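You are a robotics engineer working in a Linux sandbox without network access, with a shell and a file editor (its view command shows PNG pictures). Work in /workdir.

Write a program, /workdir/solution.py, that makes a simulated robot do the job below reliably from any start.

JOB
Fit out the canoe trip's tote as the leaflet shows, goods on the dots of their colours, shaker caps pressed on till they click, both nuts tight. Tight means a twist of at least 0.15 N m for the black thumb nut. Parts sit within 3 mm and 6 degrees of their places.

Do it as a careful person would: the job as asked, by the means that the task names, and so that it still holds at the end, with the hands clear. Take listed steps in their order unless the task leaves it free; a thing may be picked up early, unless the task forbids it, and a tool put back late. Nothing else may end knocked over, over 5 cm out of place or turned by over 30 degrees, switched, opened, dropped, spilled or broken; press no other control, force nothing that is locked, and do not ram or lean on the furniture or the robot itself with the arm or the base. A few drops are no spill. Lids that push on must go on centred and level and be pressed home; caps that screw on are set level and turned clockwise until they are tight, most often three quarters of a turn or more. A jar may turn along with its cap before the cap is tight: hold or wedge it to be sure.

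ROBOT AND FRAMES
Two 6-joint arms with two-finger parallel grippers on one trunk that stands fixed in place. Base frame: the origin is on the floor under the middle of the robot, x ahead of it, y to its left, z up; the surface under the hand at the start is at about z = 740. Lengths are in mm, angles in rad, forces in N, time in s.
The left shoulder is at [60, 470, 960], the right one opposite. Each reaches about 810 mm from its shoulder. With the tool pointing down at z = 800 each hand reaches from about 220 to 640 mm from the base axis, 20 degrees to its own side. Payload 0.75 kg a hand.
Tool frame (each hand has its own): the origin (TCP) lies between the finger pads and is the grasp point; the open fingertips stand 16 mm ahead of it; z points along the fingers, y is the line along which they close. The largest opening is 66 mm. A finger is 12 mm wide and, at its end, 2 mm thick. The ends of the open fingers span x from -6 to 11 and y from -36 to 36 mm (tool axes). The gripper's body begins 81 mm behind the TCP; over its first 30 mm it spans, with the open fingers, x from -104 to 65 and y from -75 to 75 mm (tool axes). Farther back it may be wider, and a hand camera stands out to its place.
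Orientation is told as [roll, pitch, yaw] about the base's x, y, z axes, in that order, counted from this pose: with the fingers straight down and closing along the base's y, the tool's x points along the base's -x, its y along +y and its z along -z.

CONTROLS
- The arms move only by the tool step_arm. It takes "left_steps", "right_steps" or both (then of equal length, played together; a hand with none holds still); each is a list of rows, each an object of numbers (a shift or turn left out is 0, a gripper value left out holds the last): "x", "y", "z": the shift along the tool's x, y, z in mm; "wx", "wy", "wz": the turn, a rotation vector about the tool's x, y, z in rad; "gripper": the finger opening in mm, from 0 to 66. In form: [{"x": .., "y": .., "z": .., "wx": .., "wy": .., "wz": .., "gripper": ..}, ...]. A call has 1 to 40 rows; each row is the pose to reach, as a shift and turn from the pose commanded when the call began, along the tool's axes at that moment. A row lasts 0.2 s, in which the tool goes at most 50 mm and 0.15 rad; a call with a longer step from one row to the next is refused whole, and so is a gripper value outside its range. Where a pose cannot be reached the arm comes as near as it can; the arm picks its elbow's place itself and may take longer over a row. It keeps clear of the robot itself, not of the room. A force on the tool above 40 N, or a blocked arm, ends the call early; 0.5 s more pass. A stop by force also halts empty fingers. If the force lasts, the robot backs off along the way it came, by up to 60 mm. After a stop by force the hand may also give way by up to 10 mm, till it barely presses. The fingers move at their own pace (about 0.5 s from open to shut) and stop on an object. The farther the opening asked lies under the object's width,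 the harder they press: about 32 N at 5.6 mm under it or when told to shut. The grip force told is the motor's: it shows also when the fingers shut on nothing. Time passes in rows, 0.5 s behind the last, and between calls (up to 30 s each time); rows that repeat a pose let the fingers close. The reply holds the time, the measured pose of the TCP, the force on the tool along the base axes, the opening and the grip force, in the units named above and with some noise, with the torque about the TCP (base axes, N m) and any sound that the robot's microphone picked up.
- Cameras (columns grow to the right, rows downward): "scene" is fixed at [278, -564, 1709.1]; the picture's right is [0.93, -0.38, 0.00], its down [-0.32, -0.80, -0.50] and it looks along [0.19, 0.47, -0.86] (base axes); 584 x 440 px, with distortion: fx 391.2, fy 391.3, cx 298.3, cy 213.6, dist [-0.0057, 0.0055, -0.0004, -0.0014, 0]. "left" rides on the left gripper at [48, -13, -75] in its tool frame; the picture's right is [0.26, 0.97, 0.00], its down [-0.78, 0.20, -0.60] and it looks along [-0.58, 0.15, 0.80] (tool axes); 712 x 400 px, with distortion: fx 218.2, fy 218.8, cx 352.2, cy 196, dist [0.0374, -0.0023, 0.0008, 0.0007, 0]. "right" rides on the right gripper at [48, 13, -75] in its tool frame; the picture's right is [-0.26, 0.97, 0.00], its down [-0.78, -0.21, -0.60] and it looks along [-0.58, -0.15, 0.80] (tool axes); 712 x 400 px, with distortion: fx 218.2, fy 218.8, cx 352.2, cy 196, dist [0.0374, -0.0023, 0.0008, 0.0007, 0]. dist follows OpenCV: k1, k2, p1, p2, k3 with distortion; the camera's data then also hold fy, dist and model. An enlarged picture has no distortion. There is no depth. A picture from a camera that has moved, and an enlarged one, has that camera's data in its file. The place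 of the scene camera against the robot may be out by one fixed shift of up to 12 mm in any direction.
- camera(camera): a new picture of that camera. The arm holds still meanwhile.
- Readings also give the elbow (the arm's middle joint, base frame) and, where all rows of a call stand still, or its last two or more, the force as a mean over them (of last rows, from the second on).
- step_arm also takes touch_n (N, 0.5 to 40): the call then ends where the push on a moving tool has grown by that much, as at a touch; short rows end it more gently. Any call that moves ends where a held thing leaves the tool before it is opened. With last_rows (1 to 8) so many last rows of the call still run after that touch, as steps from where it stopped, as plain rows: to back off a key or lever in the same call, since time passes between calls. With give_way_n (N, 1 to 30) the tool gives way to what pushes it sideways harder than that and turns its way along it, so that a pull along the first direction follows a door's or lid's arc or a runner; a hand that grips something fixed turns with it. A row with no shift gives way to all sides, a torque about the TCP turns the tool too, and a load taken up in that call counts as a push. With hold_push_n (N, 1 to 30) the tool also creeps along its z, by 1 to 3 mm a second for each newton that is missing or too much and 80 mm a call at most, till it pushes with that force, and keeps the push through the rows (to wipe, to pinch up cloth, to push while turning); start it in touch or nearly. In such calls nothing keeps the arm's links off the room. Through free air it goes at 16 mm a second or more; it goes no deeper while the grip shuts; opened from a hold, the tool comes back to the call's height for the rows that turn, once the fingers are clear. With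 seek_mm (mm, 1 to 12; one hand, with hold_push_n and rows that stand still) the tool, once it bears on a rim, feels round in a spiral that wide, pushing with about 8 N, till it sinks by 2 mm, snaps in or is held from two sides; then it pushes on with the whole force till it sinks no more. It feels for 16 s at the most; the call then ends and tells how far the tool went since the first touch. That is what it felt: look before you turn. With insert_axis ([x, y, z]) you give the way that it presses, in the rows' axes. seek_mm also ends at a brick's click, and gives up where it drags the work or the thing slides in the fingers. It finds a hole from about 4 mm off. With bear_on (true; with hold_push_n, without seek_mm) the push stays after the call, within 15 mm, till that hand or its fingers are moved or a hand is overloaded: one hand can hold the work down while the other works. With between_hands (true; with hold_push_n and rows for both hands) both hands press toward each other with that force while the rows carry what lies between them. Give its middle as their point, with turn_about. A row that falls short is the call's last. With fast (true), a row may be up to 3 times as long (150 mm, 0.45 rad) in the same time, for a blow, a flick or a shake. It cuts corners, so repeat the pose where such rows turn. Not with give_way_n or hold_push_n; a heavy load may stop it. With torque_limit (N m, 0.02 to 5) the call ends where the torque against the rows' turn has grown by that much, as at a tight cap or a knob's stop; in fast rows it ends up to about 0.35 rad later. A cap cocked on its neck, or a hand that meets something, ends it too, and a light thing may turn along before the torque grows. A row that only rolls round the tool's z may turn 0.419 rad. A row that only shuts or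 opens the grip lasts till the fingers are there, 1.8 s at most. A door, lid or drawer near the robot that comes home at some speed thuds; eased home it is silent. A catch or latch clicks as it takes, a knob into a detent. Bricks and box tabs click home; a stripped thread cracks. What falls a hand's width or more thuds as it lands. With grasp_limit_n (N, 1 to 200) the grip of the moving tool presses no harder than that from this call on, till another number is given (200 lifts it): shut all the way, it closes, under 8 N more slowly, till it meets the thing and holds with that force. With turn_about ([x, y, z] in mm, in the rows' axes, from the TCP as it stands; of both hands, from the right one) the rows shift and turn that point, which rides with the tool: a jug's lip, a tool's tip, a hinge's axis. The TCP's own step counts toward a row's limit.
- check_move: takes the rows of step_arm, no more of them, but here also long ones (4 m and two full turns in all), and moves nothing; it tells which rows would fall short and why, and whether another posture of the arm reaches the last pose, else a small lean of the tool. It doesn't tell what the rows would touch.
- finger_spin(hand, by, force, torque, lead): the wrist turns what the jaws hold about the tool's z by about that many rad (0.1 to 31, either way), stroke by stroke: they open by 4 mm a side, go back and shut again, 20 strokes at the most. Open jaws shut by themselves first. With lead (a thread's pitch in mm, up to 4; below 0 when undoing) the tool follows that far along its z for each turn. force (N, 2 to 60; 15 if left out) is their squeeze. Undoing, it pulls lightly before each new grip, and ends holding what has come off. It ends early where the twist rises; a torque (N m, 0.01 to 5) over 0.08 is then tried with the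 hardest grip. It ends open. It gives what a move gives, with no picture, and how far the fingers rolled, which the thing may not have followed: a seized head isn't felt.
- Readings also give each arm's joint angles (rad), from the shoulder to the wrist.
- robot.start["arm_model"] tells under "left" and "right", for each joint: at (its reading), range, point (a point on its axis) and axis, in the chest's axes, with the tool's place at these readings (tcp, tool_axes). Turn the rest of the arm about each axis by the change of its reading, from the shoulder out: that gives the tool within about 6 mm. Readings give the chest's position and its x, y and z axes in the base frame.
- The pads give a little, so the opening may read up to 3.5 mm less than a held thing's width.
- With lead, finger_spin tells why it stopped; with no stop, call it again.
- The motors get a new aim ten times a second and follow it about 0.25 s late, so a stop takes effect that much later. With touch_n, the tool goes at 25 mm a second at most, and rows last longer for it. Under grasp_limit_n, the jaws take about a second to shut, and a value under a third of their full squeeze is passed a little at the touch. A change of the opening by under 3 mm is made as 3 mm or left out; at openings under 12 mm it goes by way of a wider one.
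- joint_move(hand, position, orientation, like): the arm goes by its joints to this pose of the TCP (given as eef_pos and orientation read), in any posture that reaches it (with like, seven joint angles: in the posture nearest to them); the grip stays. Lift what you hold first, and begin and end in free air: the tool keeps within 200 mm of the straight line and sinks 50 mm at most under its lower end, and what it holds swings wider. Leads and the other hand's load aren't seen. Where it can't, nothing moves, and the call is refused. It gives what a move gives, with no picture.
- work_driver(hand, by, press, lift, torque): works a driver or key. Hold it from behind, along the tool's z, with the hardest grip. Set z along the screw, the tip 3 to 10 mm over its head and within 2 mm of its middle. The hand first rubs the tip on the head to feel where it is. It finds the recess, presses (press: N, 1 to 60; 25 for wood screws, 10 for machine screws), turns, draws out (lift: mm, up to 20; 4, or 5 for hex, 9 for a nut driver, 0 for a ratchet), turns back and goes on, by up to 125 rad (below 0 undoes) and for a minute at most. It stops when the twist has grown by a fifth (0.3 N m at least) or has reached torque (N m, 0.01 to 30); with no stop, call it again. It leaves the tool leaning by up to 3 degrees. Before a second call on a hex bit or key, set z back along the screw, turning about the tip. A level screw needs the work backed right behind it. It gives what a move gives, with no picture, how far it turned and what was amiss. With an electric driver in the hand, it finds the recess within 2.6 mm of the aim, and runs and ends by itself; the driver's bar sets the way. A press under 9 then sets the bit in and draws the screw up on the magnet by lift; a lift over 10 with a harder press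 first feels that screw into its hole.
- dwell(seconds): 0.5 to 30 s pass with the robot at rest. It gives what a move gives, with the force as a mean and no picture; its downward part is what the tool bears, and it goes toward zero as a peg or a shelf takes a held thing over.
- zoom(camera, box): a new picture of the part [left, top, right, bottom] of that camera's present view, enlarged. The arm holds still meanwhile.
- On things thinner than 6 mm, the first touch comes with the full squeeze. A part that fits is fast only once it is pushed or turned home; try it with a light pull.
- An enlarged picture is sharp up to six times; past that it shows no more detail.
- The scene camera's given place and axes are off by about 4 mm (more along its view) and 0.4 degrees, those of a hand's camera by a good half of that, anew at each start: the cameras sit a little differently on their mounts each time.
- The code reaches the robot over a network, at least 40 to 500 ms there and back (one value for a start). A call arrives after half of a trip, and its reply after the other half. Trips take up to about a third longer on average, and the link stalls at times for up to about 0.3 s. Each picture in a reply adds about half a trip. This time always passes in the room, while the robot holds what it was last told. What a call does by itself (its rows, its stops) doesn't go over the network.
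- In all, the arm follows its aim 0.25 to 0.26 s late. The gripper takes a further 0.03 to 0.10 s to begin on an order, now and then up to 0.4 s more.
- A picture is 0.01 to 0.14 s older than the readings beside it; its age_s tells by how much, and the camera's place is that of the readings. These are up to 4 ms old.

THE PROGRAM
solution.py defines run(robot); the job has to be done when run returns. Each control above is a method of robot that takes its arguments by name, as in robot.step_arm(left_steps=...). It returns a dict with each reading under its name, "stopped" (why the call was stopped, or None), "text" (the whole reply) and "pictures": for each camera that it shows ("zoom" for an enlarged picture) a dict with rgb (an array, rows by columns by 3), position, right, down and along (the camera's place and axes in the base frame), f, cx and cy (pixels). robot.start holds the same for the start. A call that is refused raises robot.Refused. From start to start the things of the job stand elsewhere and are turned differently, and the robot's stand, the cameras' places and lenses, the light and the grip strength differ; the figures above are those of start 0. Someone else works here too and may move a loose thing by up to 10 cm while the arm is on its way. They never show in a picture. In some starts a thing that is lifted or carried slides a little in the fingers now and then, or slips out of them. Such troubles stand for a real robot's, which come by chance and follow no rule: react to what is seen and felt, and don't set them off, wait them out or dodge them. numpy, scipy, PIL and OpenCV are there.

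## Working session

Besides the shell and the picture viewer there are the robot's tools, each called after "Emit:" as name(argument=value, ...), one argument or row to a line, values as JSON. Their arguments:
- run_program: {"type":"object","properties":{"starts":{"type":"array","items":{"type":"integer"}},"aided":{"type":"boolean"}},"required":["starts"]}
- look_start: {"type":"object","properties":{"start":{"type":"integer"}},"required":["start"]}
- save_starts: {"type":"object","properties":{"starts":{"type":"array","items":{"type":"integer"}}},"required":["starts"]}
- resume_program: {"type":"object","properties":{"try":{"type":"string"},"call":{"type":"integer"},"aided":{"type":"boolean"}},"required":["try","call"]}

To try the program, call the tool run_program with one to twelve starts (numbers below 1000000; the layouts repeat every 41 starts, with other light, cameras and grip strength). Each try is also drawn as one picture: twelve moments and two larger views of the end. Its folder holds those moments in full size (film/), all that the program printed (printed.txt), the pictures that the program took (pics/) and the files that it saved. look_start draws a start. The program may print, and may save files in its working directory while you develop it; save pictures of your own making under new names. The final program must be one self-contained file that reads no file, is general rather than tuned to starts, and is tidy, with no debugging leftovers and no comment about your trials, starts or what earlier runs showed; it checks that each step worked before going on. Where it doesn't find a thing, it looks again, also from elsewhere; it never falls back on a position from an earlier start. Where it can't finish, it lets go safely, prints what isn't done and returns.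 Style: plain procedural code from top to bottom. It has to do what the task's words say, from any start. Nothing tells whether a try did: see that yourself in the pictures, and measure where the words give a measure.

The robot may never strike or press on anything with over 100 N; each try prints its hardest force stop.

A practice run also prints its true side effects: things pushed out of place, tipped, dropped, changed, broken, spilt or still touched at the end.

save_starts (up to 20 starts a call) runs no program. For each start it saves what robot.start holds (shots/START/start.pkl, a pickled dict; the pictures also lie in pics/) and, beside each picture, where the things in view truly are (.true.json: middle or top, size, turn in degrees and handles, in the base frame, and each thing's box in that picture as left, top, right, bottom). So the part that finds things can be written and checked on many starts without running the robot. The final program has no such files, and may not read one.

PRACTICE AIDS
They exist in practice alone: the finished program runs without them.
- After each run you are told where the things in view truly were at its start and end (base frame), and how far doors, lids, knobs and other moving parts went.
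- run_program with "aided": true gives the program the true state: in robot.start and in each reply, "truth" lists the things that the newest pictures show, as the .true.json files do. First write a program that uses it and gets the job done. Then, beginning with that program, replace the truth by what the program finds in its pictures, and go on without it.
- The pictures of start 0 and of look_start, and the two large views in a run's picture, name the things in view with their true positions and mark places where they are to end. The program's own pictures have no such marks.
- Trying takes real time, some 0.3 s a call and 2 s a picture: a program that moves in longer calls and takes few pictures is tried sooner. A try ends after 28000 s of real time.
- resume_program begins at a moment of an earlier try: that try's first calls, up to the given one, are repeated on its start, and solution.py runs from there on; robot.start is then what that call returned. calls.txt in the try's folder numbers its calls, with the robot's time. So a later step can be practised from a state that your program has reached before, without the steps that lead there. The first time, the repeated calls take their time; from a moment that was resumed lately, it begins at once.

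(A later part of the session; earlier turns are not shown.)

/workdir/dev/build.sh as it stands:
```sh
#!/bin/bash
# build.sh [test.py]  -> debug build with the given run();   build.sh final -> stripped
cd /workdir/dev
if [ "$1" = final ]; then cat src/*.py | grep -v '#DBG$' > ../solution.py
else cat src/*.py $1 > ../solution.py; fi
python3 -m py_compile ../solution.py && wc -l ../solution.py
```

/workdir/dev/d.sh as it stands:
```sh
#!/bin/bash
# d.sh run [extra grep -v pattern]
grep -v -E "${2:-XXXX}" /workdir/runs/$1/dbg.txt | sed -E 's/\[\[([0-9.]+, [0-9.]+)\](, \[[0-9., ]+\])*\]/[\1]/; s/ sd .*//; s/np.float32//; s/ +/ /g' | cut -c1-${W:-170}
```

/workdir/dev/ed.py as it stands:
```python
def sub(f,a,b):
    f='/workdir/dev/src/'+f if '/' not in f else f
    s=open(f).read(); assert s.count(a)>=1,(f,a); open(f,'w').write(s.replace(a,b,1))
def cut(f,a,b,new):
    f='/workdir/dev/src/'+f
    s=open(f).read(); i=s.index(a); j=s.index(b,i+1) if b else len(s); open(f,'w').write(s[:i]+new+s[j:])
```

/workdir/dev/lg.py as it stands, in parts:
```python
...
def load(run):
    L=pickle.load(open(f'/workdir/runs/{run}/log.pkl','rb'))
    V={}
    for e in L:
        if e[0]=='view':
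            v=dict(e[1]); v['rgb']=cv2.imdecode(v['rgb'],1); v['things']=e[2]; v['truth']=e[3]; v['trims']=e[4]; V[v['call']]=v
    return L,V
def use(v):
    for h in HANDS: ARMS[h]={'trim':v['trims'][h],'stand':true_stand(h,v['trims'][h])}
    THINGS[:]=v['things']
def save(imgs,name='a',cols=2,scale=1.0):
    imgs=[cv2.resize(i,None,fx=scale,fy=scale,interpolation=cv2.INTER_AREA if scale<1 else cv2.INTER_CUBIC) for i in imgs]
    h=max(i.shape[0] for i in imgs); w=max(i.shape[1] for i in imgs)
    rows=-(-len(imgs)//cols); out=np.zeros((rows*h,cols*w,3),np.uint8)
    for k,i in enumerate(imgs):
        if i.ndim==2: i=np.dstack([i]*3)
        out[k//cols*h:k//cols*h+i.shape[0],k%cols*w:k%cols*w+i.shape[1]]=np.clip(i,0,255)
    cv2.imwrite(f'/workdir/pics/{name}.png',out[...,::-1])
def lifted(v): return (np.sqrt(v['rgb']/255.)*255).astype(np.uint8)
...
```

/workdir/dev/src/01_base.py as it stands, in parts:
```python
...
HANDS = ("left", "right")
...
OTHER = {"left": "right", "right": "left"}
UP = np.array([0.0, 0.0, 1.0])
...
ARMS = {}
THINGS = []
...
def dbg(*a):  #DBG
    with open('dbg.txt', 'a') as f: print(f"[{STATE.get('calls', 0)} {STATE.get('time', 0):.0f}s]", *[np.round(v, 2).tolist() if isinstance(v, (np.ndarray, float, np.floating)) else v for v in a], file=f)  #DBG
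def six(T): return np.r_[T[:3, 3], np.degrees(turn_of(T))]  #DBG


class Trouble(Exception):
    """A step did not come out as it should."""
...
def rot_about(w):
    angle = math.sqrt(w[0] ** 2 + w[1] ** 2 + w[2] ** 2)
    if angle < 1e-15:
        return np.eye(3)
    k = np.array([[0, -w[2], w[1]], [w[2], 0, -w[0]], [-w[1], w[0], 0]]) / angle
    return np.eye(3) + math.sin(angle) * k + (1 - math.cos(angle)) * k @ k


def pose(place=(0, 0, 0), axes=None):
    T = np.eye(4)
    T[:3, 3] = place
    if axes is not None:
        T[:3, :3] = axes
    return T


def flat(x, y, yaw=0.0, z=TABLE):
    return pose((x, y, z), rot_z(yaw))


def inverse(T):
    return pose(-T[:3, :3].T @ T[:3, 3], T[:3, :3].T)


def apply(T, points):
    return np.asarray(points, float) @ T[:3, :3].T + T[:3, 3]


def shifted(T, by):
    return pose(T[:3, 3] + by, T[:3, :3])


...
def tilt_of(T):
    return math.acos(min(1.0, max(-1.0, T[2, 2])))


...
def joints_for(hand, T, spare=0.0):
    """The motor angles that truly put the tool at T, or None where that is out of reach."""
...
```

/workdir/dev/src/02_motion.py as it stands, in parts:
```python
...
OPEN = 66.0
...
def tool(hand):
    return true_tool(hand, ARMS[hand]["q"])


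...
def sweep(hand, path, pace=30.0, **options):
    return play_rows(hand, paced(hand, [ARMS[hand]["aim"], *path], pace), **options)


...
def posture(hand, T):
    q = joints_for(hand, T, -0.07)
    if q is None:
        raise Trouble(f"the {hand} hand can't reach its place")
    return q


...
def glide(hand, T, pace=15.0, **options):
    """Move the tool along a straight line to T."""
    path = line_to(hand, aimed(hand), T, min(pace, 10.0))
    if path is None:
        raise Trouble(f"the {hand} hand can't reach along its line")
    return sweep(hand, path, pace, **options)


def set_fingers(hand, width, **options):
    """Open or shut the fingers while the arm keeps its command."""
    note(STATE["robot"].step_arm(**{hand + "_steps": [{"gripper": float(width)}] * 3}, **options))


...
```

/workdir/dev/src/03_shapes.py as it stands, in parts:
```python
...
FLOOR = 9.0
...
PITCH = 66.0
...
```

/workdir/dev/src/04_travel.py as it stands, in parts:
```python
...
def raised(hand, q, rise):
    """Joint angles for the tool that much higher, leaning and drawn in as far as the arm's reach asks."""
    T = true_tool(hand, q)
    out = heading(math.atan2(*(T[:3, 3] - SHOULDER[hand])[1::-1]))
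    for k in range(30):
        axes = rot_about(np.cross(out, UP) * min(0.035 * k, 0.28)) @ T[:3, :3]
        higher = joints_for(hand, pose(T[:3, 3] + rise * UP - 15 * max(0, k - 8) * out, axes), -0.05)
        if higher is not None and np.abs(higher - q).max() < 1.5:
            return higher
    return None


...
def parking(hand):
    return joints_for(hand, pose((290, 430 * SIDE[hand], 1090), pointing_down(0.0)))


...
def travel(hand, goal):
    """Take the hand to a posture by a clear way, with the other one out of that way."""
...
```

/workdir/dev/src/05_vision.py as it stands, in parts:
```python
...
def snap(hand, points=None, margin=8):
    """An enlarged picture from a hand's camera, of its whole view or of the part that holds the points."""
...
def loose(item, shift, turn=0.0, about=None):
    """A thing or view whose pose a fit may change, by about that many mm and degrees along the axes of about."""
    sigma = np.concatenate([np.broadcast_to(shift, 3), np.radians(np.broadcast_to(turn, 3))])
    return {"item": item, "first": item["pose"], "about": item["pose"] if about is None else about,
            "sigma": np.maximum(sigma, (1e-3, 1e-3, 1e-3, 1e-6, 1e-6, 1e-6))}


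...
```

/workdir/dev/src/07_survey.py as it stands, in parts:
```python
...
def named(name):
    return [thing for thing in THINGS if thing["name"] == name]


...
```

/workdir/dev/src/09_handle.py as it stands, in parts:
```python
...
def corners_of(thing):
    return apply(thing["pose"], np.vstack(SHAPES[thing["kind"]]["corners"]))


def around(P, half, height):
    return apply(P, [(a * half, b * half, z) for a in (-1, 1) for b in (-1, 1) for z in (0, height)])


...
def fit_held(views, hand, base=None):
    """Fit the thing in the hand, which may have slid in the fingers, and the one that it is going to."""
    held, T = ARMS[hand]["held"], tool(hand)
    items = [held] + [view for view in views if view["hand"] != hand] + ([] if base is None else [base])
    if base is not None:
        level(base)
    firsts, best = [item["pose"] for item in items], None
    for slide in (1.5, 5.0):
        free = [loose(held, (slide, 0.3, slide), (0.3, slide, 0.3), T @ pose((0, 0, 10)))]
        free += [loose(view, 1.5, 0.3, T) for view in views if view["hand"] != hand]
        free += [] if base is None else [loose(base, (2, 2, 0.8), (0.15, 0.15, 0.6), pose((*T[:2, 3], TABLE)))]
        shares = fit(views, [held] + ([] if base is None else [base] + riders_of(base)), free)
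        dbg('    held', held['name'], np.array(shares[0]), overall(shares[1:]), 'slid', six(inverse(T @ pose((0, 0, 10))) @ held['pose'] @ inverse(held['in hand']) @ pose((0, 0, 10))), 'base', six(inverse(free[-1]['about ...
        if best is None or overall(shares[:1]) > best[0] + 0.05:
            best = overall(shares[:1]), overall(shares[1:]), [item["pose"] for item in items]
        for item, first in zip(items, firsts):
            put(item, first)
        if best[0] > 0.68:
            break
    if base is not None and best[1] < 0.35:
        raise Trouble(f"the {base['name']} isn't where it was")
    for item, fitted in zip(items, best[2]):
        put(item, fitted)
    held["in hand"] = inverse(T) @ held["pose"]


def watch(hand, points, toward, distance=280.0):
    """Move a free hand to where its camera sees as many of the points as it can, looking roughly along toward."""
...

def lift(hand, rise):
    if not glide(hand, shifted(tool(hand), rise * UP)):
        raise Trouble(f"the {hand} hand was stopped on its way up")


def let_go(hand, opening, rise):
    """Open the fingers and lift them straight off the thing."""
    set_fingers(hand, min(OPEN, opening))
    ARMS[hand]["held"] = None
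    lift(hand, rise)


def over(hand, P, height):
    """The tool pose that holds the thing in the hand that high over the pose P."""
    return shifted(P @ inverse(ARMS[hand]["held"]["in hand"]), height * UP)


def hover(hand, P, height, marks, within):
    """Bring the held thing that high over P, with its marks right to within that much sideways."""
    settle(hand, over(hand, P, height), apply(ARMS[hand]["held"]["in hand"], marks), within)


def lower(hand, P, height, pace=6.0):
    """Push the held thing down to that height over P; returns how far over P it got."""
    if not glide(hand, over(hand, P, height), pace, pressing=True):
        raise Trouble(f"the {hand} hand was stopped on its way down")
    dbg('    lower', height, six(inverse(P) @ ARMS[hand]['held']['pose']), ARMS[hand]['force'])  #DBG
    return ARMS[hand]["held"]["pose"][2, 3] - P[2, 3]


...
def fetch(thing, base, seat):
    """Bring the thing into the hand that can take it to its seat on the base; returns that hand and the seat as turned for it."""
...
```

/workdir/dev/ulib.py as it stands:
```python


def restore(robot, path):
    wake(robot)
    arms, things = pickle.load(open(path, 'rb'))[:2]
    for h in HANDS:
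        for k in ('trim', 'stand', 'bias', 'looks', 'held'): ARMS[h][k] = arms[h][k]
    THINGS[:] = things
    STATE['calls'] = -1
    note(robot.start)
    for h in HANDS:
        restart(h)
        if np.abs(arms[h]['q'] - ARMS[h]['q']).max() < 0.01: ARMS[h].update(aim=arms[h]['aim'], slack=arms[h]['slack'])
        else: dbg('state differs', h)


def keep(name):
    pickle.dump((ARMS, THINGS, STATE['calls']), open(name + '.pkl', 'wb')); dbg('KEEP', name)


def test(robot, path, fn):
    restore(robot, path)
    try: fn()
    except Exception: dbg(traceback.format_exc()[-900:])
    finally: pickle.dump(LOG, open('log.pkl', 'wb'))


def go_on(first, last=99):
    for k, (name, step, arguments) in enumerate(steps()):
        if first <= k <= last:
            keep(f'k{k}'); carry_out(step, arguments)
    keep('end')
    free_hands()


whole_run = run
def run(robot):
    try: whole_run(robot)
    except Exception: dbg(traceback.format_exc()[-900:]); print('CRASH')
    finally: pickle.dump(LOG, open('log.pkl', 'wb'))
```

```bash
cd /workdir/dev && W=170 ./d.sh 030_start2 "dots|sight|calib|search" | sed -n '1,8p;22,70p'
```

```text
[88 158s] KEEP k0
[88 158s] work place 183 0.94 [432.12, 70.0] 90.0 False
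[88 158s] drag left [-18.5, 68.5, 50.0, 0.0, 180.0, 0.0]
[90 176s] fit tote 0.87 561 moved [0.28, 0.06, -0.37, 0.07, -0.0, -0.03]
[95 186s] settle left 3 0.68 [-0.79]
[96 187s] gripped tote 9.7 [0.28, 0.36, 0.91, -0.08, 0.16, -0.11]
[102 204s] fit tote 0.25 858 moved [4.36, -6.63, -0.15, 0.02, 0.07, -2.58]
[102 204s] TROUBLE the tote isn't where it was [' ~~~~~~~~~~~~^^^^^^^^^^^^^^^^^^^^^^^^^^^^^^^^^^^^^^^^^^^']
[174 331s] held long divider [0.82, 554.0] 0.82 slid [0.04, -0.06, -0.3, 0.06, -0.12, 0.21] base [-0.39, 0.22, 0.03, -0.02, 0.18, -0.03]
[174 331s] seated long divider (np.float64(0.7901579386826754), np.float64(0.5503221979982982))
[176 335s] KEEP k2
[176 335s] plan short divider left 0.21 6.0 None [422.12, -8.29]
[180 348s] fit rack 0.89 649 moved [0.18, 0.11, 0.2, 0.03, -0.04, 0.03]
[183 354s] settle left 1 0.9 [-0.32]
[184 355s] gripped short divider 3.8 [0.88, -0.58, 0.76, -0.07, 0.11, 0.32]
[189 368s] held short divider [0.88, 448.0] 0.76 slid [0.06, 0.04, 0.35, -0.22, -0.03, 0.24] base [0.32, -1.09, -0.72, 0.03, -0.19, 0.01]
[196 383s] settle left 6 0.29 [0.78, 0.25]
[197 385s] lower 48.0 [-0.14, 0.59, 47.03, 0.24, -0.07, 0.18] [-0.2, 2.9, 0.3]
[198 387s] lower 8 [-0.52, 0.65, 7.23, 0.21, 0.04, 0.27] [-0.9, 1.6, 2.3]
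[199 389s] lower -3 [0.41, 0.26, 0.27, 0.09, -0.21, 0.17] [-1.3, 3.2, 5.4]
[201 389s] held short divider [0.83, 180.0] 0.74 slid [-0.06, -0.02, 0.11, 0.05, 0.01, 0.03] base [-0.43, 0.43, -0.6, 0.01, -0.06, 0.01]
[201 389s] seated short divider (np.float64(0.7238479555579929), np.float64(0.3804227499931585))
[203 393s] KEEP k3
[203 393s] plan short divider left 0.11 -0.0 None [435.13, 55.73]
[207 404s] fit rack 0.87 501 moved [-0.22, -0.07, 0.25, 0.03, -0.03, 0.01]
[210 410s] settle left 1 0.6 [-0.03]
[211 412s] gripped short divider 3.8 [0.43, 0.4, 0.19, -0.25, -0.23, 0.34]
[216 424s] held short divider [0.92, 450.0] 0.81 slid [0.15, 0.06, 0.01, -0.4, -0.06, 0.23] base [0.29, -0.31, -0.22, 0.06, -0.22, 0.21]
[225 444s] settle left 8 0.46 [-0.47, -0.28]
[226 445s] lower 48.0 [0.61, 0.08, 49.3, -0.15, -0.05, 0.04] [-0.1, -0.4, 1.9]
[227 448s] lower 8 [-3.27, -0.42, 23.93, -0.06, 0.23, -0.23] [-9.3, 8.4, 23.0]
[230 450s] held short divider [0.31, 455.0] 0.81 slid [1.06, -0.03, 0.67, -0.33, -1.71, -0.71] base [-0.01, -0.33, -0.27, 0.04, -0.23, -0.03]
[230 450s] held short divider [0.26, 451.0] 0.8 slid [1.01, -0.28, -0.73, -0.41, -0.04, -0.6] base [0.0, -0.34, -0.29, 0.05, -0.24, -0.03]
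[235 460s] settle left 4 0.6 [0.4, 0.74]
[236 462s] lower 48.0 [0.03, 0.67, 47.49, -0.05, -0.17, 0.1] [0.8, 0.4, 1.4]
[237 464s] lower 8 [0.53, -0.21, 23.58, 0.01, -0.3, 0.28] [-7.6, 7.4, 18.9]
[240 466s] held short divider [0.29, 450.0] 0.8 slid [-0.32, 0.16, 0.48, 0.12, -0.67, -0.45] base [0.08, 0.24, -0.52, 0.07, -0.22, -0.0]
[240 466s] held short divider [0.28, 446.0] 0.8 slid [-0.09, 0.19, 0.55, 0.13, -1.6, -0.39] base [0.1, 0.23, -0.52, 0.07, -0.24, -0.01]
[246 479s] settle left 5 0.24 [-0.45, -0.94]
[247 481s] lower 48.0 [0.47, 0.64, 48.97, 0.1, -0.21, 0.15] [1.1, -0.3, 1.7]
[248 484s] lower 8 [1.2, 0.01, 23.1, -0.11, -0.29, 0.31] [-4.7, 6.2, 17.2]
[251 486s] held short divider [0.27, 456.0] 0.79 slid [-0.06, 0.06, 0.78, 0.09, 0.31, -0.14] base [0.11, -0.18, -0.38, 0.03, -0.19, -0.03]
[251 486s] held short divider [0.24, 447.0] 0.8 slid [-0.23, 0.15, 1.08, 0.14, -0.12, -0.2] base [0.1, -0.18, -0.39, 0.04, -0.18, -0.03]
[256 496s] settle left 4 0.47 [0.7, 0.61]
[257 498s] lower 48.0 [0.68, 0.49, 48.02, 0.24, -0.05, 0.14] [0.7, -0.2, 0.9]
[258 500s] lower 8 [1.8, 0.06, 21.55, -0.04, -0.35, 0.45] [-4.0, 5.5, 16.9]
[261 502s] held short divider [0.25, 448.0] 0.81 slid [0.47, 0.07, 0.4, 0.07, 0.28, -0.23] base [-0.18, 0.0, -0.54, 0.04, -0.2, -0.02]
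[261 502s] held short divider [0.34, 448.0] 0.81 slid [4.23, 0.21, 3.46, 0.21, 1.19, -0.17] base [-0.18, 0.01, -0.54, 0.04, -0.2, -0.02]
[265 511s] settle left 3 0.58 [0.73, 0.71]
[266 513s] lower 48.0 [0.72, -0.67, 48.55, -0.05, -0.22, 0.17] [0.6, -0.3, 1.2]
[267 515s] lower 8 [1.63, 0.83, 18.86, 0.03, -0.27, 0.48] [-4.1, 6.2, 11.4]
[268 517s] TROUBLE the short divider doesn't go in [' ~~~~~~~^^^^^^^^^^^^^^^^^^^^^^^^^^^^^^^^^^^^^^^^^^^^^^^^^^^^^']
[268 517s] KEEP trouble267
[271 528s] held short divider [0.75, 120.0] 0.0 slid [0.21, 0.07, -1.21, 0.4, -0.89, -0.2] base [0.21, 0.07, -1.21, 0.4, -0.89, -0.2]
[274 535s] settle left 3 0.4 [-0.17]
[275 536s] lower 8 [-0.24, -0.22, 8.4, 0.21, 0.07, -0.04] [1.1, 0.6, 1.2]
[276 538s] lower -3 [2.27, -0.55, 1.2, 0.12, -0.47, -0.16] [0.0, 0.9, 8.3]
```

```bash
cd /workdir/dev && W=170 ./d.sh 030_start0 "dots|sight|calib|search" | sed -n '38,44p;84,100p' | cut -c1-150; cat > q2.py <<'E'
from lg import *
L,V=load('030_start0')
print([c for c in V if 180<c<202 or 315<c<330])
ims=[]
for c in (317,318,325,326):
    v=V[c]; th=V[min(k for k in V if k>c+1)]['things'] if 0 else v['things']; use(v)
    ims.append(lifted(v))
save(ims,cols=2,scale=1.0)
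E
python3 q2.py
```

```text
[175 324s] KEEP k2
[175 324s] plan short divider left 0.24 6.0 None [355.47, -56.31]
[179 336s] fit rack 0.89 646 moved [0.16, -0.22, -0.29, 0.04, -0.01, -0.01]
[182 341s] settle left 1 0.29 [-0.5]
[183 342s] gripped short divider 3.8 [0.41, 0.08, 0.65, -0.27, -0.01, -0.13]
[188 354s] held short divider [0.91, 334.0] 0.85 slid [0.14, -0.07, -0.25, -0.57, -0.0, -0.32] base [-0.17, -0.65, -0.33, -0.05, -0.29, 0.02]
[195 368s] settle left 6 0.84 [0.9, 0.94]
[333 601s] settle left 6 0.56 [-1.33, -1.01]
[334 603s] lower 48.0 [0.02, -0.11, 50.21, -0.22, 0.09, -0.02] [0.3, -0.7, 1.6]
[335 605s] lower 8 [-1.34, -0.72, 25.97, -0.22, -0.01, -0.07] [-5.3, 7.8, 16.1]
[338 607s] held short divider [0.6, 346.0] 0.83 slid [0.42, 0.04, 0.48, -0.21, -1.71, -0.03] base [0.35, 0.05, -0.33, 0.01, -0.3, 0.09]
[338 607s] held short divider [0.93, 344.0] 0.85 slid [-0.09, -0.02, -0.06, -0.2, -3.07, 0.14] base [0.43, 0.08, -0.23, -0.04, -0.4, 0.08]
[344 619s] settle left 5 0.45 [-0.05, -0.41]
[345 621s] lower 48.0 [1.04, -0.25, 47.14, -0.21, 0.03, 0.05] [5.0, -8.2, -0.4]
[346 623s] lower 8 [0.76, -0.16, 15.8, -0.61, -0.02, 0.1] [-1.6, 1.7, 6.5]
[347 624s] lower -3 [1.04, -0.96, 5.13, -0.73, 0.09, 0.14] [-2.6, 4.4, 5.4]
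[348 626s] press 10 [0.07, 0.83, -4.63] [-2.4, 2.2, 8.5]
[351 628s] held short divider [0.89, 181.0] 0.83 slid [-0.05, 0.03, 0.63, 0.02, 0.06, 0.08] base [0.19, -0.53, -0.46, -0.01, 0.07, 0.01]
[351 628s] seated short divider (np.float64(0.7141363233089987), np.float64(1.4262772839974787))
[353 632s] KEEP k3
[353 632s] plan short divider left 0.13 -0.0 None [356.22, 7.97]
[357 642s] fit rack 0.87 468 moved [-0.25, -0.07, -0.56, 0.06, -0.02, -0.04]
[360 647s] settle left 1 0.05 [-0.57]
[361 648s] gripped short divider 3.8 [-0.31, -0.22, 0.96, -0.07, 0.24, -0.22]
[187, 188, 199, 200, 317, 318, 325, 326]
```

View /workdir/pics/a.png

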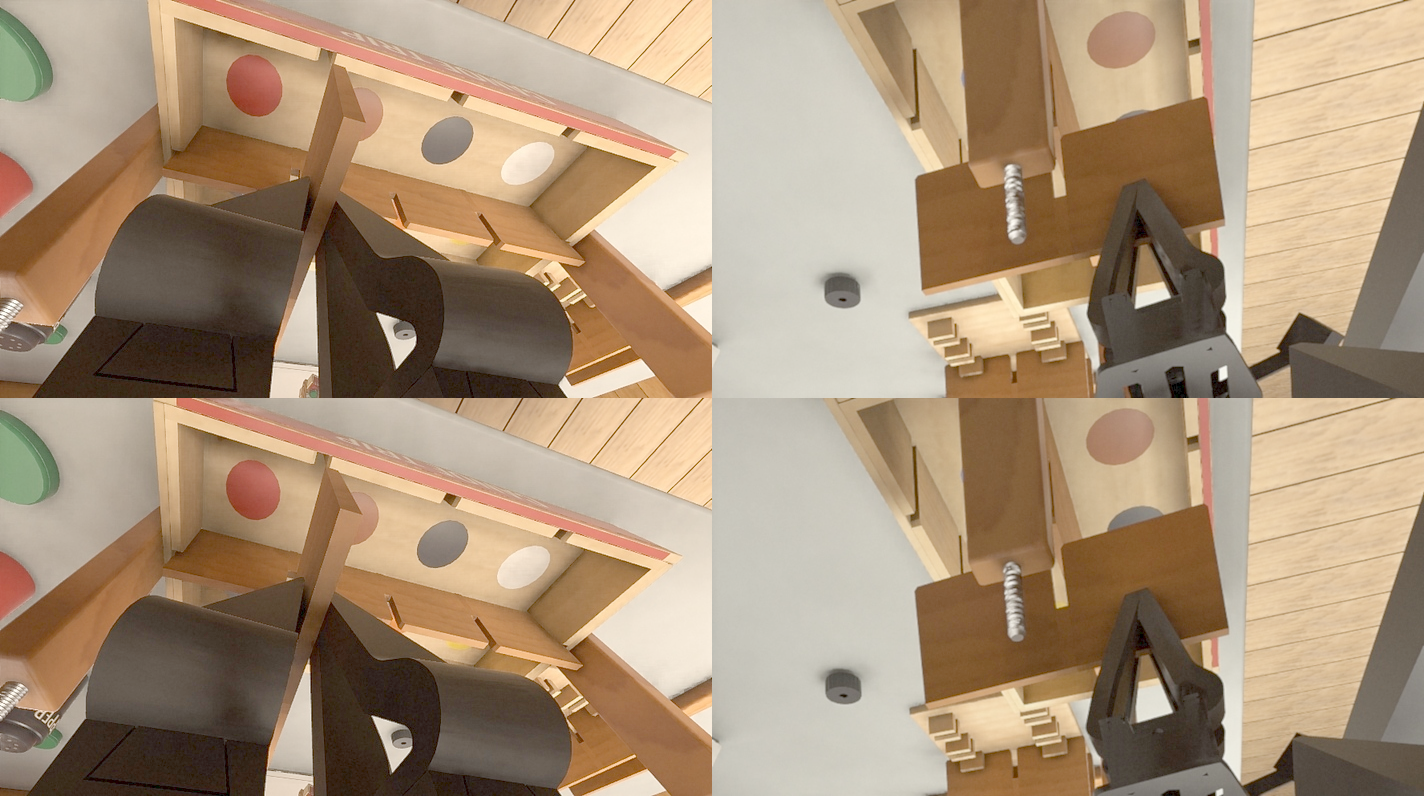

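```bash
cd /workdir/dev && cat > e4.py <<'E'
from ed import *
sub('09_handle.py','''    for slide in (1.5, 5.0):
        free = [loose(held, (slide, 0.3, slide), (0.3, slide, 0.3), T @ pose((0, 0, 10)))]''','''    for slide, turn in ((1.5, 1.5), (1.5, 7.0), (6.0, 3.0)):
        free = [loose(held, (slide, 0.3, slide), (0.3, turn, 0.3), T @ pose((0, 0, 10)))]''')
sub('09_handle.py','''def lift(hand, rise):
    if not glide(hand, shifted(tool(hand), rise * UP)):
        raise Trouble(f"the {hand} hand was stopped on its way up")
''','''def lift(hand, rise):
    """Take the fingers straight up; at the end of the arm's reach the hand leans for it."""
    path = [raised(hand, ARMS[hand]["q"], height) for height in np.linspace(0, rise, 2 + int(rise / 10))[1:]]
    path = [q for q in path if q is not None]
    if path and not sweep(hand, path, 15.0):
        raise Trouble(f"the {hand} hand was stopped on its way up")
''')
sub('09_handle.py','''    set_fingers(hand, min(OPEN, opening))
    ARMS[hand]["held"] = None
''','''    ARMS[hand]["held"] = None
    set_fingers(hand, min(OPEN, opening))
''')
sub('04_travel.py','''    for k in range(30):
        axes = rot_about(np.cross(out, UP) * min(0.035 * k, 0.28)) @ T[:3, :3]
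        higher = joints_for(hand, pose(T[:3, 3] + rise * UP - 15 * max(0, k - 8) * out, axes), -0.05)''','''    for k in range(60):
        axes = rot_about(np.cross(out, UP) * min(0.0175 * k, 0.28)) @ T[:3, :3]
        higher = joints_for(hand, pose(T[:3, 3] + rise * UP - 7.5 * max(0, k - 16) * out, axes), -0.05)''')
E
python3 e4.py; cat > u30.py <<'E'
def trial(number):
    tote=named('tote')[0]
    x = (number - 1) * PITCH * np.sign(tote["pose"][1, 0])
    thing = next(t for t in named("short divider") if t["on"] is not tote)
    half,high=67.9,75
    hand, seat = fetch(thing, tote, flat(x, 0, math.pi / 2, FLOOR))
    P, ends = tote["pose"] @ seat, [(-half, 0, 0), (half, 0, 0)]
    travel(hand, posture(hand, over(hand, P, high)))
    marks = apply(P, [(x, 0, z) for x in np.linspace(-half - 10, half + 10, 5) for z in (46, high + 60)])
    watch(OTHER[hand], marks, P[:3, 1])
    dbg('grip at', six(inverse(thing['in hand'])))
    def look():
        fit_held([snap(hand, np.vstack([around(tote["pose"] @ seat, 70, 60), around(tote["pose"], 70, 60), corners_of(thing)])),
                  snap(OTHER[hand], marks, 25)], hand, tote)
        dbg('   at', six(inverse(tote["pose"] @ seat) @ thing['pose']))
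        return tote["pose"] @ seat
    for k in range(5):
        dbg('TRY',k)
        P=look(); glide(hand, over(hand,P,high))
        hover(hand,P,63,ends,0.8); lower(hand,P,52,4.0)
        hover(hand,P,46,ends,0.6); lower(hand,P,37,2.0)
        P=look()
        if tilt_of(thing['pose'])<0.03:
            lower(hand,P,23,2.0); P=look()
        glide(hand, over(hand,P,high))
def run(robot):
    s=2 if robot.start['time_s']>380 else 0
    test(robot, f'/workdir/runs/030_start{s}/k{3 if s else 2}.pkl', lambda: trial(1 if s else 0))
E
./build.sh "ulib.py u30.py"
```

```text
2209 ../solution.py
```

Emit:
resume_program(
  try="030_start2",
  call=203,
)

```text
start 2: the program ran to its end; ended at 550 s after 96 calls; force stops 0; side effects: tb cross1 is still touched; picture: runs/031_start2/film.png
truly, at the start (base frame, mm): plywood tote middle [471.0, 44.0, 828.0], turned 49.0 degrees; long divider middle [420.0, 270.0, 778.0], turned 0.0 degrees; short divider middle [420.0, 310.0, 778.0], turned 0.0 degrees; short divider middle [420.0, 350.0, 778.0], turned 0.0 degrees; short divider middle [420.0, 390.0, 778.0], turned 0.0 degrees; salt shaker middle [740.0, -184.0, 782.0], turned 7.0 degrees; pepper shaker middle [463.0, -428.0, 782.0], turned 60.0 degrees; cinnamon shaker middle [648.0, -184.0, 782.0], turned -91.0 degrees; chili shaker middle [381.0, -172.0, 782.0], turned -100.0 degrees; oil flask middle [429.0, -291.0, 797.0], turned -115.0 degrees; syrup flask middle [278.0, -325.0, 797.0], turned 82.0 degrees; soap flask middle [459.0, -205.0, 797.0], turned 91.0 degrees; match tin middle [558.0, -179.0, 787.0], turned -78.0 degrees; carrying bar middle [268.0, 80.0, 748.0], turned -86.0 degrees; shaker cap middle [270.0, -169.0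, 747.0], turned -157.0 degrees; shaker cap middle [293.0, -253.0, 747.0], turned -13.0 degrees
truly, at the end (base frame, mm): plywood tote middle [428.0, 58.0, 828.0], turned 79.0 degrees; long divider middle [428.0, 58.0, 779.0], turned -101.0 degrees; short divider middle [415.0, -7.0, 779.0], turned -11.0 degrees; short divider middle [428.0, 59.0, 852.0], turned -12.0 degrees; short divider middle [420.0, 390.0, 778.0], turned 0.0 degrees; salt shaker middle [740.0, -184.0, 782.0], turned 7.0 degrees; pepper shaker middle [463.0, -428.0, 782.0], turned 60.0 degrees; cinnamon shaker middle [648.0, -184.0, 782.0], turned -91.0 degrees; chili shaker middle [381.0, -172.0, 782.0], turned -100.0 degrees; oil flask middle [429.0, -291.0, 797.0], turned -115.0 degrees; syrup flask middle [278.0, -325.0, 797.0], turned 82.0 degrees; soap flask middle [459.0, -205.0, 797.0], turned 91.0 degrees; match tin middle [558.0, -179.0, 787.0], turned -78.0 degrees; carrying bar middle [268.0, 80.0, 748.0], turned -86.0 degrees; shaker cap middle [270.0, -169.0, 747.0], turned -157.0 degrees; shaker cap middle [293.0, -253.0, 747.0], turned -13.0 degrees
```

```bash
cd /workdir/dev && W=130 ./d.sh 031_start2 "XXX" | sed -E 's/ base .*//' | tail -n +5 | cut -c1-120
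```

```text
[11 425s] grip at [-27.15, -0.03, 51.71, -0.21, 179.8, 0.28]
[11 425s] TRY 0
[13 425s] held short divider [0.9, 372.0] 0.82 slid [0.3, 0.01, -0.07, -0.3, -0.09, -0.11]
[13 425s] at [0.67, 2.88, 77.44, 0.66, -0.73, -0.18]
[16 432s] settle left 2 0.85 [1.0, 1.17]
[17 434s] lower 52 [-1.62, 1.48, 49.18, 0.13, 0.6, -0.0] [-3.3, 4.0, 0.1]
[19 438s] settle left 2 0.56 [0.07, 0.29]
[20 440s] lower 37 [0.33, 0.67, 36.37, 0.14, 0.0, -0.05] [-0.9, 0.8, 0.7]
[22 440s] held short divider [0.9, 331.0] 0.81 slid [0.24, -0.04, -0.51, -0.07, 0.39, -0.16]
[22 440s] at [-0.13, -0.24, 36.79, 0.55, 0.21, 0.21]
[23 444s] lower 23 [-0.32, 0.05, 22.78, -0.07, 0.15, 0.26] [-1.0, 0.2, 1.2]
[25 444s] held short divider [0.89, 292.0] 0.8 slid [-0.05, 0.0, 0.02, 0.02, 0.08, 0.05]
[25 444s] at [-0.15, 0.27, 22.59, -0.14, 0.16, 0.14]
[26 446s] TRY 1
[28 446s] held short divider [0.9, 372.0] 0.83 slid [-0.04, 0.0, 0.07, 0.06, -0.25, 0.05]
[28 446s] at [0.0, 1.45, 73.64, 0.06, -0.01, -0.03]
[32 455s] settle left 3 0.57 [0.74, 0.84]
[33 456s] lower 52 [-0.35, -0.08, 52.57, 0.02, -0.07, -0.28] [1.1, -0.4, 0.5]
[37 465s] settle left 4 0.61 [0.66, 0.87]
[38 467s] lower 37 [0.66, -1.01, 40.98, -0.46, -0.07, -0.04] [-2.7, 0.3, 5.5]
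[40 467s] held short divider [0.88, 344.0] 0.81 slid [0.17, -0.03, -0.4, -0.34, 0.12, -0.13]
[40 467s] at [0.24, -1.23, 41.36, -0.01, -0.06, 0.06]
[41 471s] lower 23 [-0.25, -0.58, 24.07, -0.06, -0.14, 0.11] [-0.5, -0.5, 1.0]
[43 471s] held short divider [0.88, 290.0] 0.77 slid [-0.06, 0.06, 0.56, 0.04, -0.22, -0.05]
[43 471s] at [0.17, -0.12, 22.67, -0.22, -0.37, 0.16]
[44 473s] TRY 2
[46 473s] held short divider [0.9, 374.0] 0.84 slid [-0.18, -0.06, 0.01, 0.16, -0.38, 0.18]
[46 473s] at [-0.91, -0.13, 73.07, -0.39, -0.07, -0.37]
[50 482s] settle left 3 0.54 [0.61, 1.21]
[51 484s] lower 52 [0.16, 0.19, 52.94, -0.13, 0.24, 0.31] [-0.1, -0.5, 1.2]
[54 490s] settle left 3 0.55 [0.04, -0.4]
[55 492s] lower 37 [0.29, -0.14, 40.12, -0.05, 0.18, -0.14] [-1.5, -0.4, 5.0]
[57 492s] held short divider [0.9, 340.0] 0.8 slid [0.21, 0.01, -0.35, -0.16, -0.67, -0.08]
[57 492s] at [0.53, -1.07, 40.51, 0.23, -0.63, -0.11]
[58 496s] lower 23 [-1.09, -0.35, 23.04, -0.16, 0.19, -0.05] [-1.3, 0.0, 0.5]
[60 496s] held short divider [0.88, 281.0] 0.79 slid [0.16, -0.01, -0.24, -0.16, -2.25, -0.14]
[60 496s] at [0.44, 0.12, 24.33, -0.06, -2.11, 0.06]
[61 498s] TRY 3
[63 498s] held short divider [0.9, 374.0] 0.83 slid [-0.08, -0.07, -0.44, 0.17, -0.48, 0.16]
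[63 498s] at [-0.55, -0.51, 74.33, -0.29, -0.11, -0.45]
[67 507s] settle left 3 0.41 [-1.0, -1.1]
[68 509s] lower 52 [0.26, 0.31, 52.15, -0.05, 0.17, -0.22] [-0.4, 0.3, 0.8]
[71 515s] settle left 3 0.33 [0.26, 0.5]
[72 517s] lower 37 [0.5, 0.16, 38.21, -0.12, -0.0, 0.07] [0.2, -0.1, 1.3]
[74 517s] held short divider [0.91, 326.0] 0.83 slid [-0.1, 0.01, 0.67, 0.19, 0.26, 0.18]
[74 517s] at [0.57, -0.1, 37.52, -0.5, 0.12, -0.19]
[75 520s] lower 23 [0.43, 0.89, 23.01, 0.14, 0.16, -0.08] [0.9, -0.9, 2.0]
[77 520s] held short divider [0.88, 283.0] 0.77 slid [0.24, 0.11, -0.13, 0.05, 0.22, -0.29]
[77 520s] at [0.15, 0.37, 22.78, 0.41, 0.23, 0.16]
[78 523s] TRY 4
[80 523s] held short divider [0.9, 373.0] 0.83 slid [-0.15, -0.08, -0.15, 0.06, -0.34, 0.23]
[80 523s] at [-0.34, 0.14, 73.46, 0.22, 0.2, -0.59]
[85 534s] settle left 4 0.75 [-0.69, -1.14]
[86 536s] lower 52 [1.52, 0.2, 53.31, -0.13, -0.04, -0.12] [0.6, -0.2, 0.3]
[89 542s] settle left 3 0.08 [0.22, 0.71]
[90 544s] lower 37 [-0.68, 1.02, 35.43, 0.04, 0.23, 0.05] [-2.9, 3.6, 0.9]
[92 544s] held short divider [0.91, 313.0] 0.81 slid [-0.03, 0.0, 0.22, 0.04, 0.15, 0.08]
[92 544s] at [-0.71, 0.69, 34.48, 0.13, 0.25, -0.07]
[93 547s] lower 23 [-0.08, 0.63, 23.45, 0.1, 0.07, -0.03] [-1.0, 0.3, 1.4]
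[95 547s] held short divider [0.88, 284.0] 0.79 slid [0.15, 0.04, -0.11, -0.04, 0.25, -0.15]
[95 547s] at [-0.37, 0.71, 22.69, 0.31, 0.27, 0.16]
```

```bash
cd /workdir/dev && W=150 ./d.sh 030_start2 "dots|sight|calib|settle" | sed -E 's/ base .*//' | awk -F'[][ ]' '$2>=276' | grep -v "lower 48" | head -60
```

```text
[276 538s] lower -3 [2.27, -0.55, 1.2, 0.12, -0.47, -0.16] [0.0, 0.9, 8.3]
[324 607s] search bar [0.7300000190734863, 0.5600000023841858, 0.47999998927116394]
[324 607s] search flask [0.77, 0.75, 0.69, 0.32]
[324 607s] search shaker [0.76, 0.69, 0.64, 0.61]
[324 607s] search tin [0.800000011920929]
[324 607s] search cap [0.76, 0.74, 0.71, 0.63, 0.45, 0.33]
[324 607s] search nut [0.7200000286102295, 0.6399999856948853]
[324 607s] plan short divider left 0.11 -0.0 None [435.78, 54.99]
[326 618s] fit rack 0.51 481 moved [-0.38, 0.9, 0.08, 0.14, 0.02, -0.02]
[330 625s] gripped short divider 3.8 [-0.51, 0.36, 0.1, 0.03, -0.15, 0.27]
[335 637s] held short divider [0.18, 412.0] 0.78 slid [0.46, 0.23, -0.53, -0.09, -1.57, -0.11]
[335 637s] held short divider [0.18, 429.0] 0.77 slid [0.83, 0.23, 0.89, -0.11, 1.43, -0.13]
[346 661s] lower 8 [2.37, -0.54, 20.68, -0.59, -0.35, -0.06] [-4.0, 2.7, 15.1]
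[349 663s] held short divider [0.19, 432.0] 0.77 slid [-0.08, 0.05, -0.27, -0.15, -0.57, -0.34]
[349 663s] held short divider [0.21, 433.0] 0.79 slid [1.98, -0.0, -1.36, -0.15, -2.19, -0.46]
[355 676s] lower 8 [-8.3, -5.53, 26.77, -0.06, 0.6, -0.46] [-12.8, 10.1, 25.7]
[358 678s] held short divider [0.13, 425.0] 0.73 slid [-0.1, -0.24, 1.42, -0.14, -1.66, -0.0]
[358 678s] held short divider [0.13, 425.0] 0.73 slid [0.29, -0.17, -0.43, -0.09, -2.34, -0.1]
[364 691s] lower 8 [0.36, 0.28, 8.61, -0.1, 0.15, 0.12] [-0.5, -0.2, 1.8]
[365 692s] lower -3 [1.91, 0.64, 7.4, -0.27, -0.01, 0.39] [-2.5, 2.2, 12.5]
[366 694s] press 10 [-0.28, 0.04, -0.03] [2.7, -4.1, 13.2]
[369 696s] held short divider [0.16, 245.0] 0.71 slid [0.84, -0.21, 0.87, -0.06, 0.47, -0.05]
[369 696s] held short divider [0.18, 250.0] 0.71 slid [2.5, 0.04, -2.64, -0.01, 0.84, -0.0]
[369 696s] seated short divider (np.float64(1.074491607454938), np.float64(6.861195722452749))
[372 699s] held short divider [0.14, 425.0] 0.76 slid [0.64, -0.24, 0.14, -0.08, -0.28, -0.13]
[372 699s] held short divider [0.14, 439.0] 0.76 slid [0.86, -0.17, -0.58, -0.01, 0.34, -0.03]
[383 723s] lower 8 [0.88, 0.47, 9.34, -0.11, 0.09, 0.23] [-0.3, 0.3, 0.9]
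[384 725s] lower -3 [1.85, -0.49, 7.99, -0.35, -0.19, 0.23] [-4.7, 5.4, 11.1]
[385 727s] press 10 [-1.49, 0.38, -1.31] [-1.5, 0.6, 11.7]
[388 728s] held short divider [0.17, 229.0] 0.71 slid [0.15, -0.15, 1.01, -0.11, 0.48, -0.06]
[388 728s] held short divider [0.17, 235.0] 0.71 slid [-0.47, 0.11, 2.29, -0.11, -1.52, 0.04]
[388 728s] seated short divider (np.float64(1.3347015346599234), np.float64(7.959388840055794))
[391 732s] held short divider [0.12, 425.0] 0.76 slid [0.56, 0.06, -0.59, -0.06, -0.83, 0.01]
[391 732s] held short divider [0.14, 419.0] 0.76 slid [-2.52, 0.07, -0.61, -0.13, -4.61, 0.08]
[396 742s] lower 8 [2.45, 0.4, 9.94, -0.13, -0.35, 0.27] [-0.6, -0.4, 1.1]
[397 744s] lower -3 [2.17, -0.22, 8.82, -0.3, -0.46, 0.31] [-2.8, 2.1, 15.1]
[398 746s] press 10 [-2.01, 0.47, -2.42] [-1.7, -1.5, 9.7]
[401 747s] held short divider [0.15, 233.0] 0.72 slid [0.32, -0.05, 0.6, -0.05, 0.99, -0.1]
[401 747s] held short divider [0.15, 233.0] 0.71 slid [-0.41, 0.06, 3.39, -0.11, -0.84, 0.01]
[401 747s] seated short divider (np.float64(1.3695907738793356), np.float64(7.745007187161605))
[402 751s] TROUBLE the short divider doesn't go in [' ~~~~~~~^^^^^^^^^^^^^^^^^^^^^^^^^^^^^^^^^^^^^^^^^^^^^^^^^^^^^']
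[402 751s] KEEP trouble401
[405 762s] held short divider [0.3, 114.0] 0.0 slid [1.2, -0.07, 0.86, -0.28, 1.07, 0.05]
[405 762s] held short divider [0.33, 115.0] 0.0 slid [1.12, 0.13, 4.3, -0.35, 1.19, 0.11]
[409 770s] lower 8 [-0.25, -0.41, 9.07, -0.04, -0.18, -0.06] [0.5, 1.4, 3.2]
[410 772s] lower -3 [0.56, -0.0, -0.3, 0.04, -0.2, 0.02] [-1.0, 0.8, 7.5]
[458 842s] search bar [0.7300000190734863, 0.5600000023841858, 0.46000000834465027]
[458 842s] search flask [0.76, 0.74, 0.7, 0.34]
[458 842s] search shaker [0.77, 0.7, 0.65, 0.64]
[458 842s] search tin [0.8100000023841858]
[458 842s] search cap [0.76, 0.73, 0.72, 0.65, 0.44, 0.31]
[458 842s] search nut [0.7200000286102295, 0.6399999856948853]
[458 842s] plan short divider left 0.11 -0.0 None [436.23, 54.38]
[460 852s] fit rack 0.55 465 moved [-0.35, 1.82, -1.68, -0.04, -0.01, -0.21]
[465 861s] gripped short divider 0.0 [0.16, 0.49, 0.1, -0.15, -0.07, -0.05]
[467 864s] TROUBLE the short divider isn't in the fingers [' ~~~~~^^^^^^^^^^^^^^^^^^^^^^^^^^^^^^^^^^^^^^^^^^^^^^^^^^^^^^^^^^^^^^^^^^^^^^^^^^^^^^^^^^^^
[467 864s] KEEP trouble466
[513 931s] search bar [0.7300000190734863, 0.5600000023841858, 0.49000000953674316]
[513 931s] search flask [0.77, 0.74, 0.7, 0.32]
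[513 931s] search shaker [0.77, 0.69, 0.64, 0.62]
```

```bash
cd /workdir/dev && cat >> lg.py <<'E'
def enter(v):
    """state as it was at a view"""
    use(v); th=[dict(t) for t in v['things']]; THINGS[:]=th
    for t in th:
        if t.get('on') is not None: t['on']=named(t['on']['name'])[0]
    for h in HANDS: ARMS[h].update(held=None,width=66.,q=parking(h))
    ARMS[v['hand']].update(q=v['q'],width=v['width'])
def held_of(v):
    return min((t for t in THINGS if 'in hand' in t),key=lambda t:np.linalg.norm((v['tool']@t['in hand'])[:3,3]-t['pose'][:3,3]))
E
cat > q3.py <<'E'
from lg import *
import time
for run,cs in (('030_start2',(229,239,260,334,348)),('030_start0',(199,209,238))):
  L,V=load(run)
  for c in cs:
    v=V[c]; enter(v); h=v['hand']; ARMS[h]['held']=held_of(v); t0=time.time()
    try: fit_held([V[c],V[c+1]],h,named('tote')[0])
    except Trouble as e: print(e)
    print(c,round(time.time()-t0,1))
E
python3 q3.py | sed -E 's/ base .*//'
```

```text
    held short divider [0.28, 451.0] 0.79 slid [0.3, -0.14, 1.28, -0.37, -0.57, -0.4]
    held short divider [0.27, 451.0] 0.79 slid [0.87, -0.17, 1.13, -0.37, 0.25, -0.44]
    held short divider [0.31, 455.0] 0.8 slid [1.35, 0.07, 2.57, -0.25, -2.14, -0.35]
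229 0.5
    held short divider [0.29, 450.0] 0.79 slid [0.01, 0.12, 0.37, 0.11, -1.12, -0.35]
    held short divider [0.59, 430.0] 0.8 slid [0.25, 0.08, -1.59, 0.08, -10.39, 0.41]
    held short divider [0.37, 475.0] 0.79 slid [4.24, -0.08, -1.86, 0.01, -7.55, -0.03]
239 0.5
    held short divider [0.26, 448.0] 0.81 slid [0.46, 0.06, 0.38, 0.07, 0.24, -0.21]
    held short divider [0.29, 432.0] 0.81 slid [-0.94, 0.24, 1.23, 0.13, -4.0, 0.22]
    held short divider [0.23, 442.0] 0.8 slid [-5.26, -0.13, -2.07, 0.0, 3.18, -0.15]
260 0.5
    held short divider [0.19, 414.0] 0.77 slid [0.39, 0.25, 0.01, -0.09, -0.88, -0.07]
    held short divider [0.18, 413.0] 0.76 slid [0.45, 0.24, -0.12, -0.1, -0.82, -0.1]
    held short divider [0.19, 412.0] 0.77 slid [-0.15, 0.23, -1.35, -0.08, -2.51, -0.16]
334 0.5
    held short divider [0.21, 419.0] 0.77 slid [-0.11, 0.05, -0.37, -0.15, -0.7, -0.33]
    held short divider [0.2, 419.0] 0.77 slid [-0.53, 0.06, -0.64, -0.13, -1.9, -0.24]
    held short divider [0.21, 419.0] 0.78 slid [-1.13, 0.05, -1.36, -0.15, -2.34, -0.32]
348 0.5
    held short divider [0.31, 348.0] 0.82 slid [-0.09, -0.12, 0.42, -0.34, -0.87, -0.24]
    held short divider [0.84, 350.0] 0.84 slid [0.8, -0.02, -1.1, -0.26, -8.82, -0.01]
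199 0.3
    held short divider [0.25, 349.0] 0.81 slid [0.6, -0.05, 0.64, 0.12, 0.5, -0.23]
    held short divider [0.49, 347.0] 0.84 slid [0.62, 0.18, -1.27, 0.24, -9.75, -0.11]
    held short divider [0.32, 339.0] 0.8 slid [-7.4, 0.18, 4.02, 0.23, 0.39, 0.26]
209 0.5
    held short divider [0.25, 355.0] 0.71 slid [1.82, -0.08, -0.56, 0.15, 0.59, -0.17]
    held short divider [0.24, 353.0] 0.71 slid [1.74, -0.1, -0.64, 0.13, 0.75, -0.21]
    held short divider [0.3, 345.0] 0.7 slid [-5.72, 0.2, 1.35, 0.24, -0.11, 0.05]
238 0.5
```

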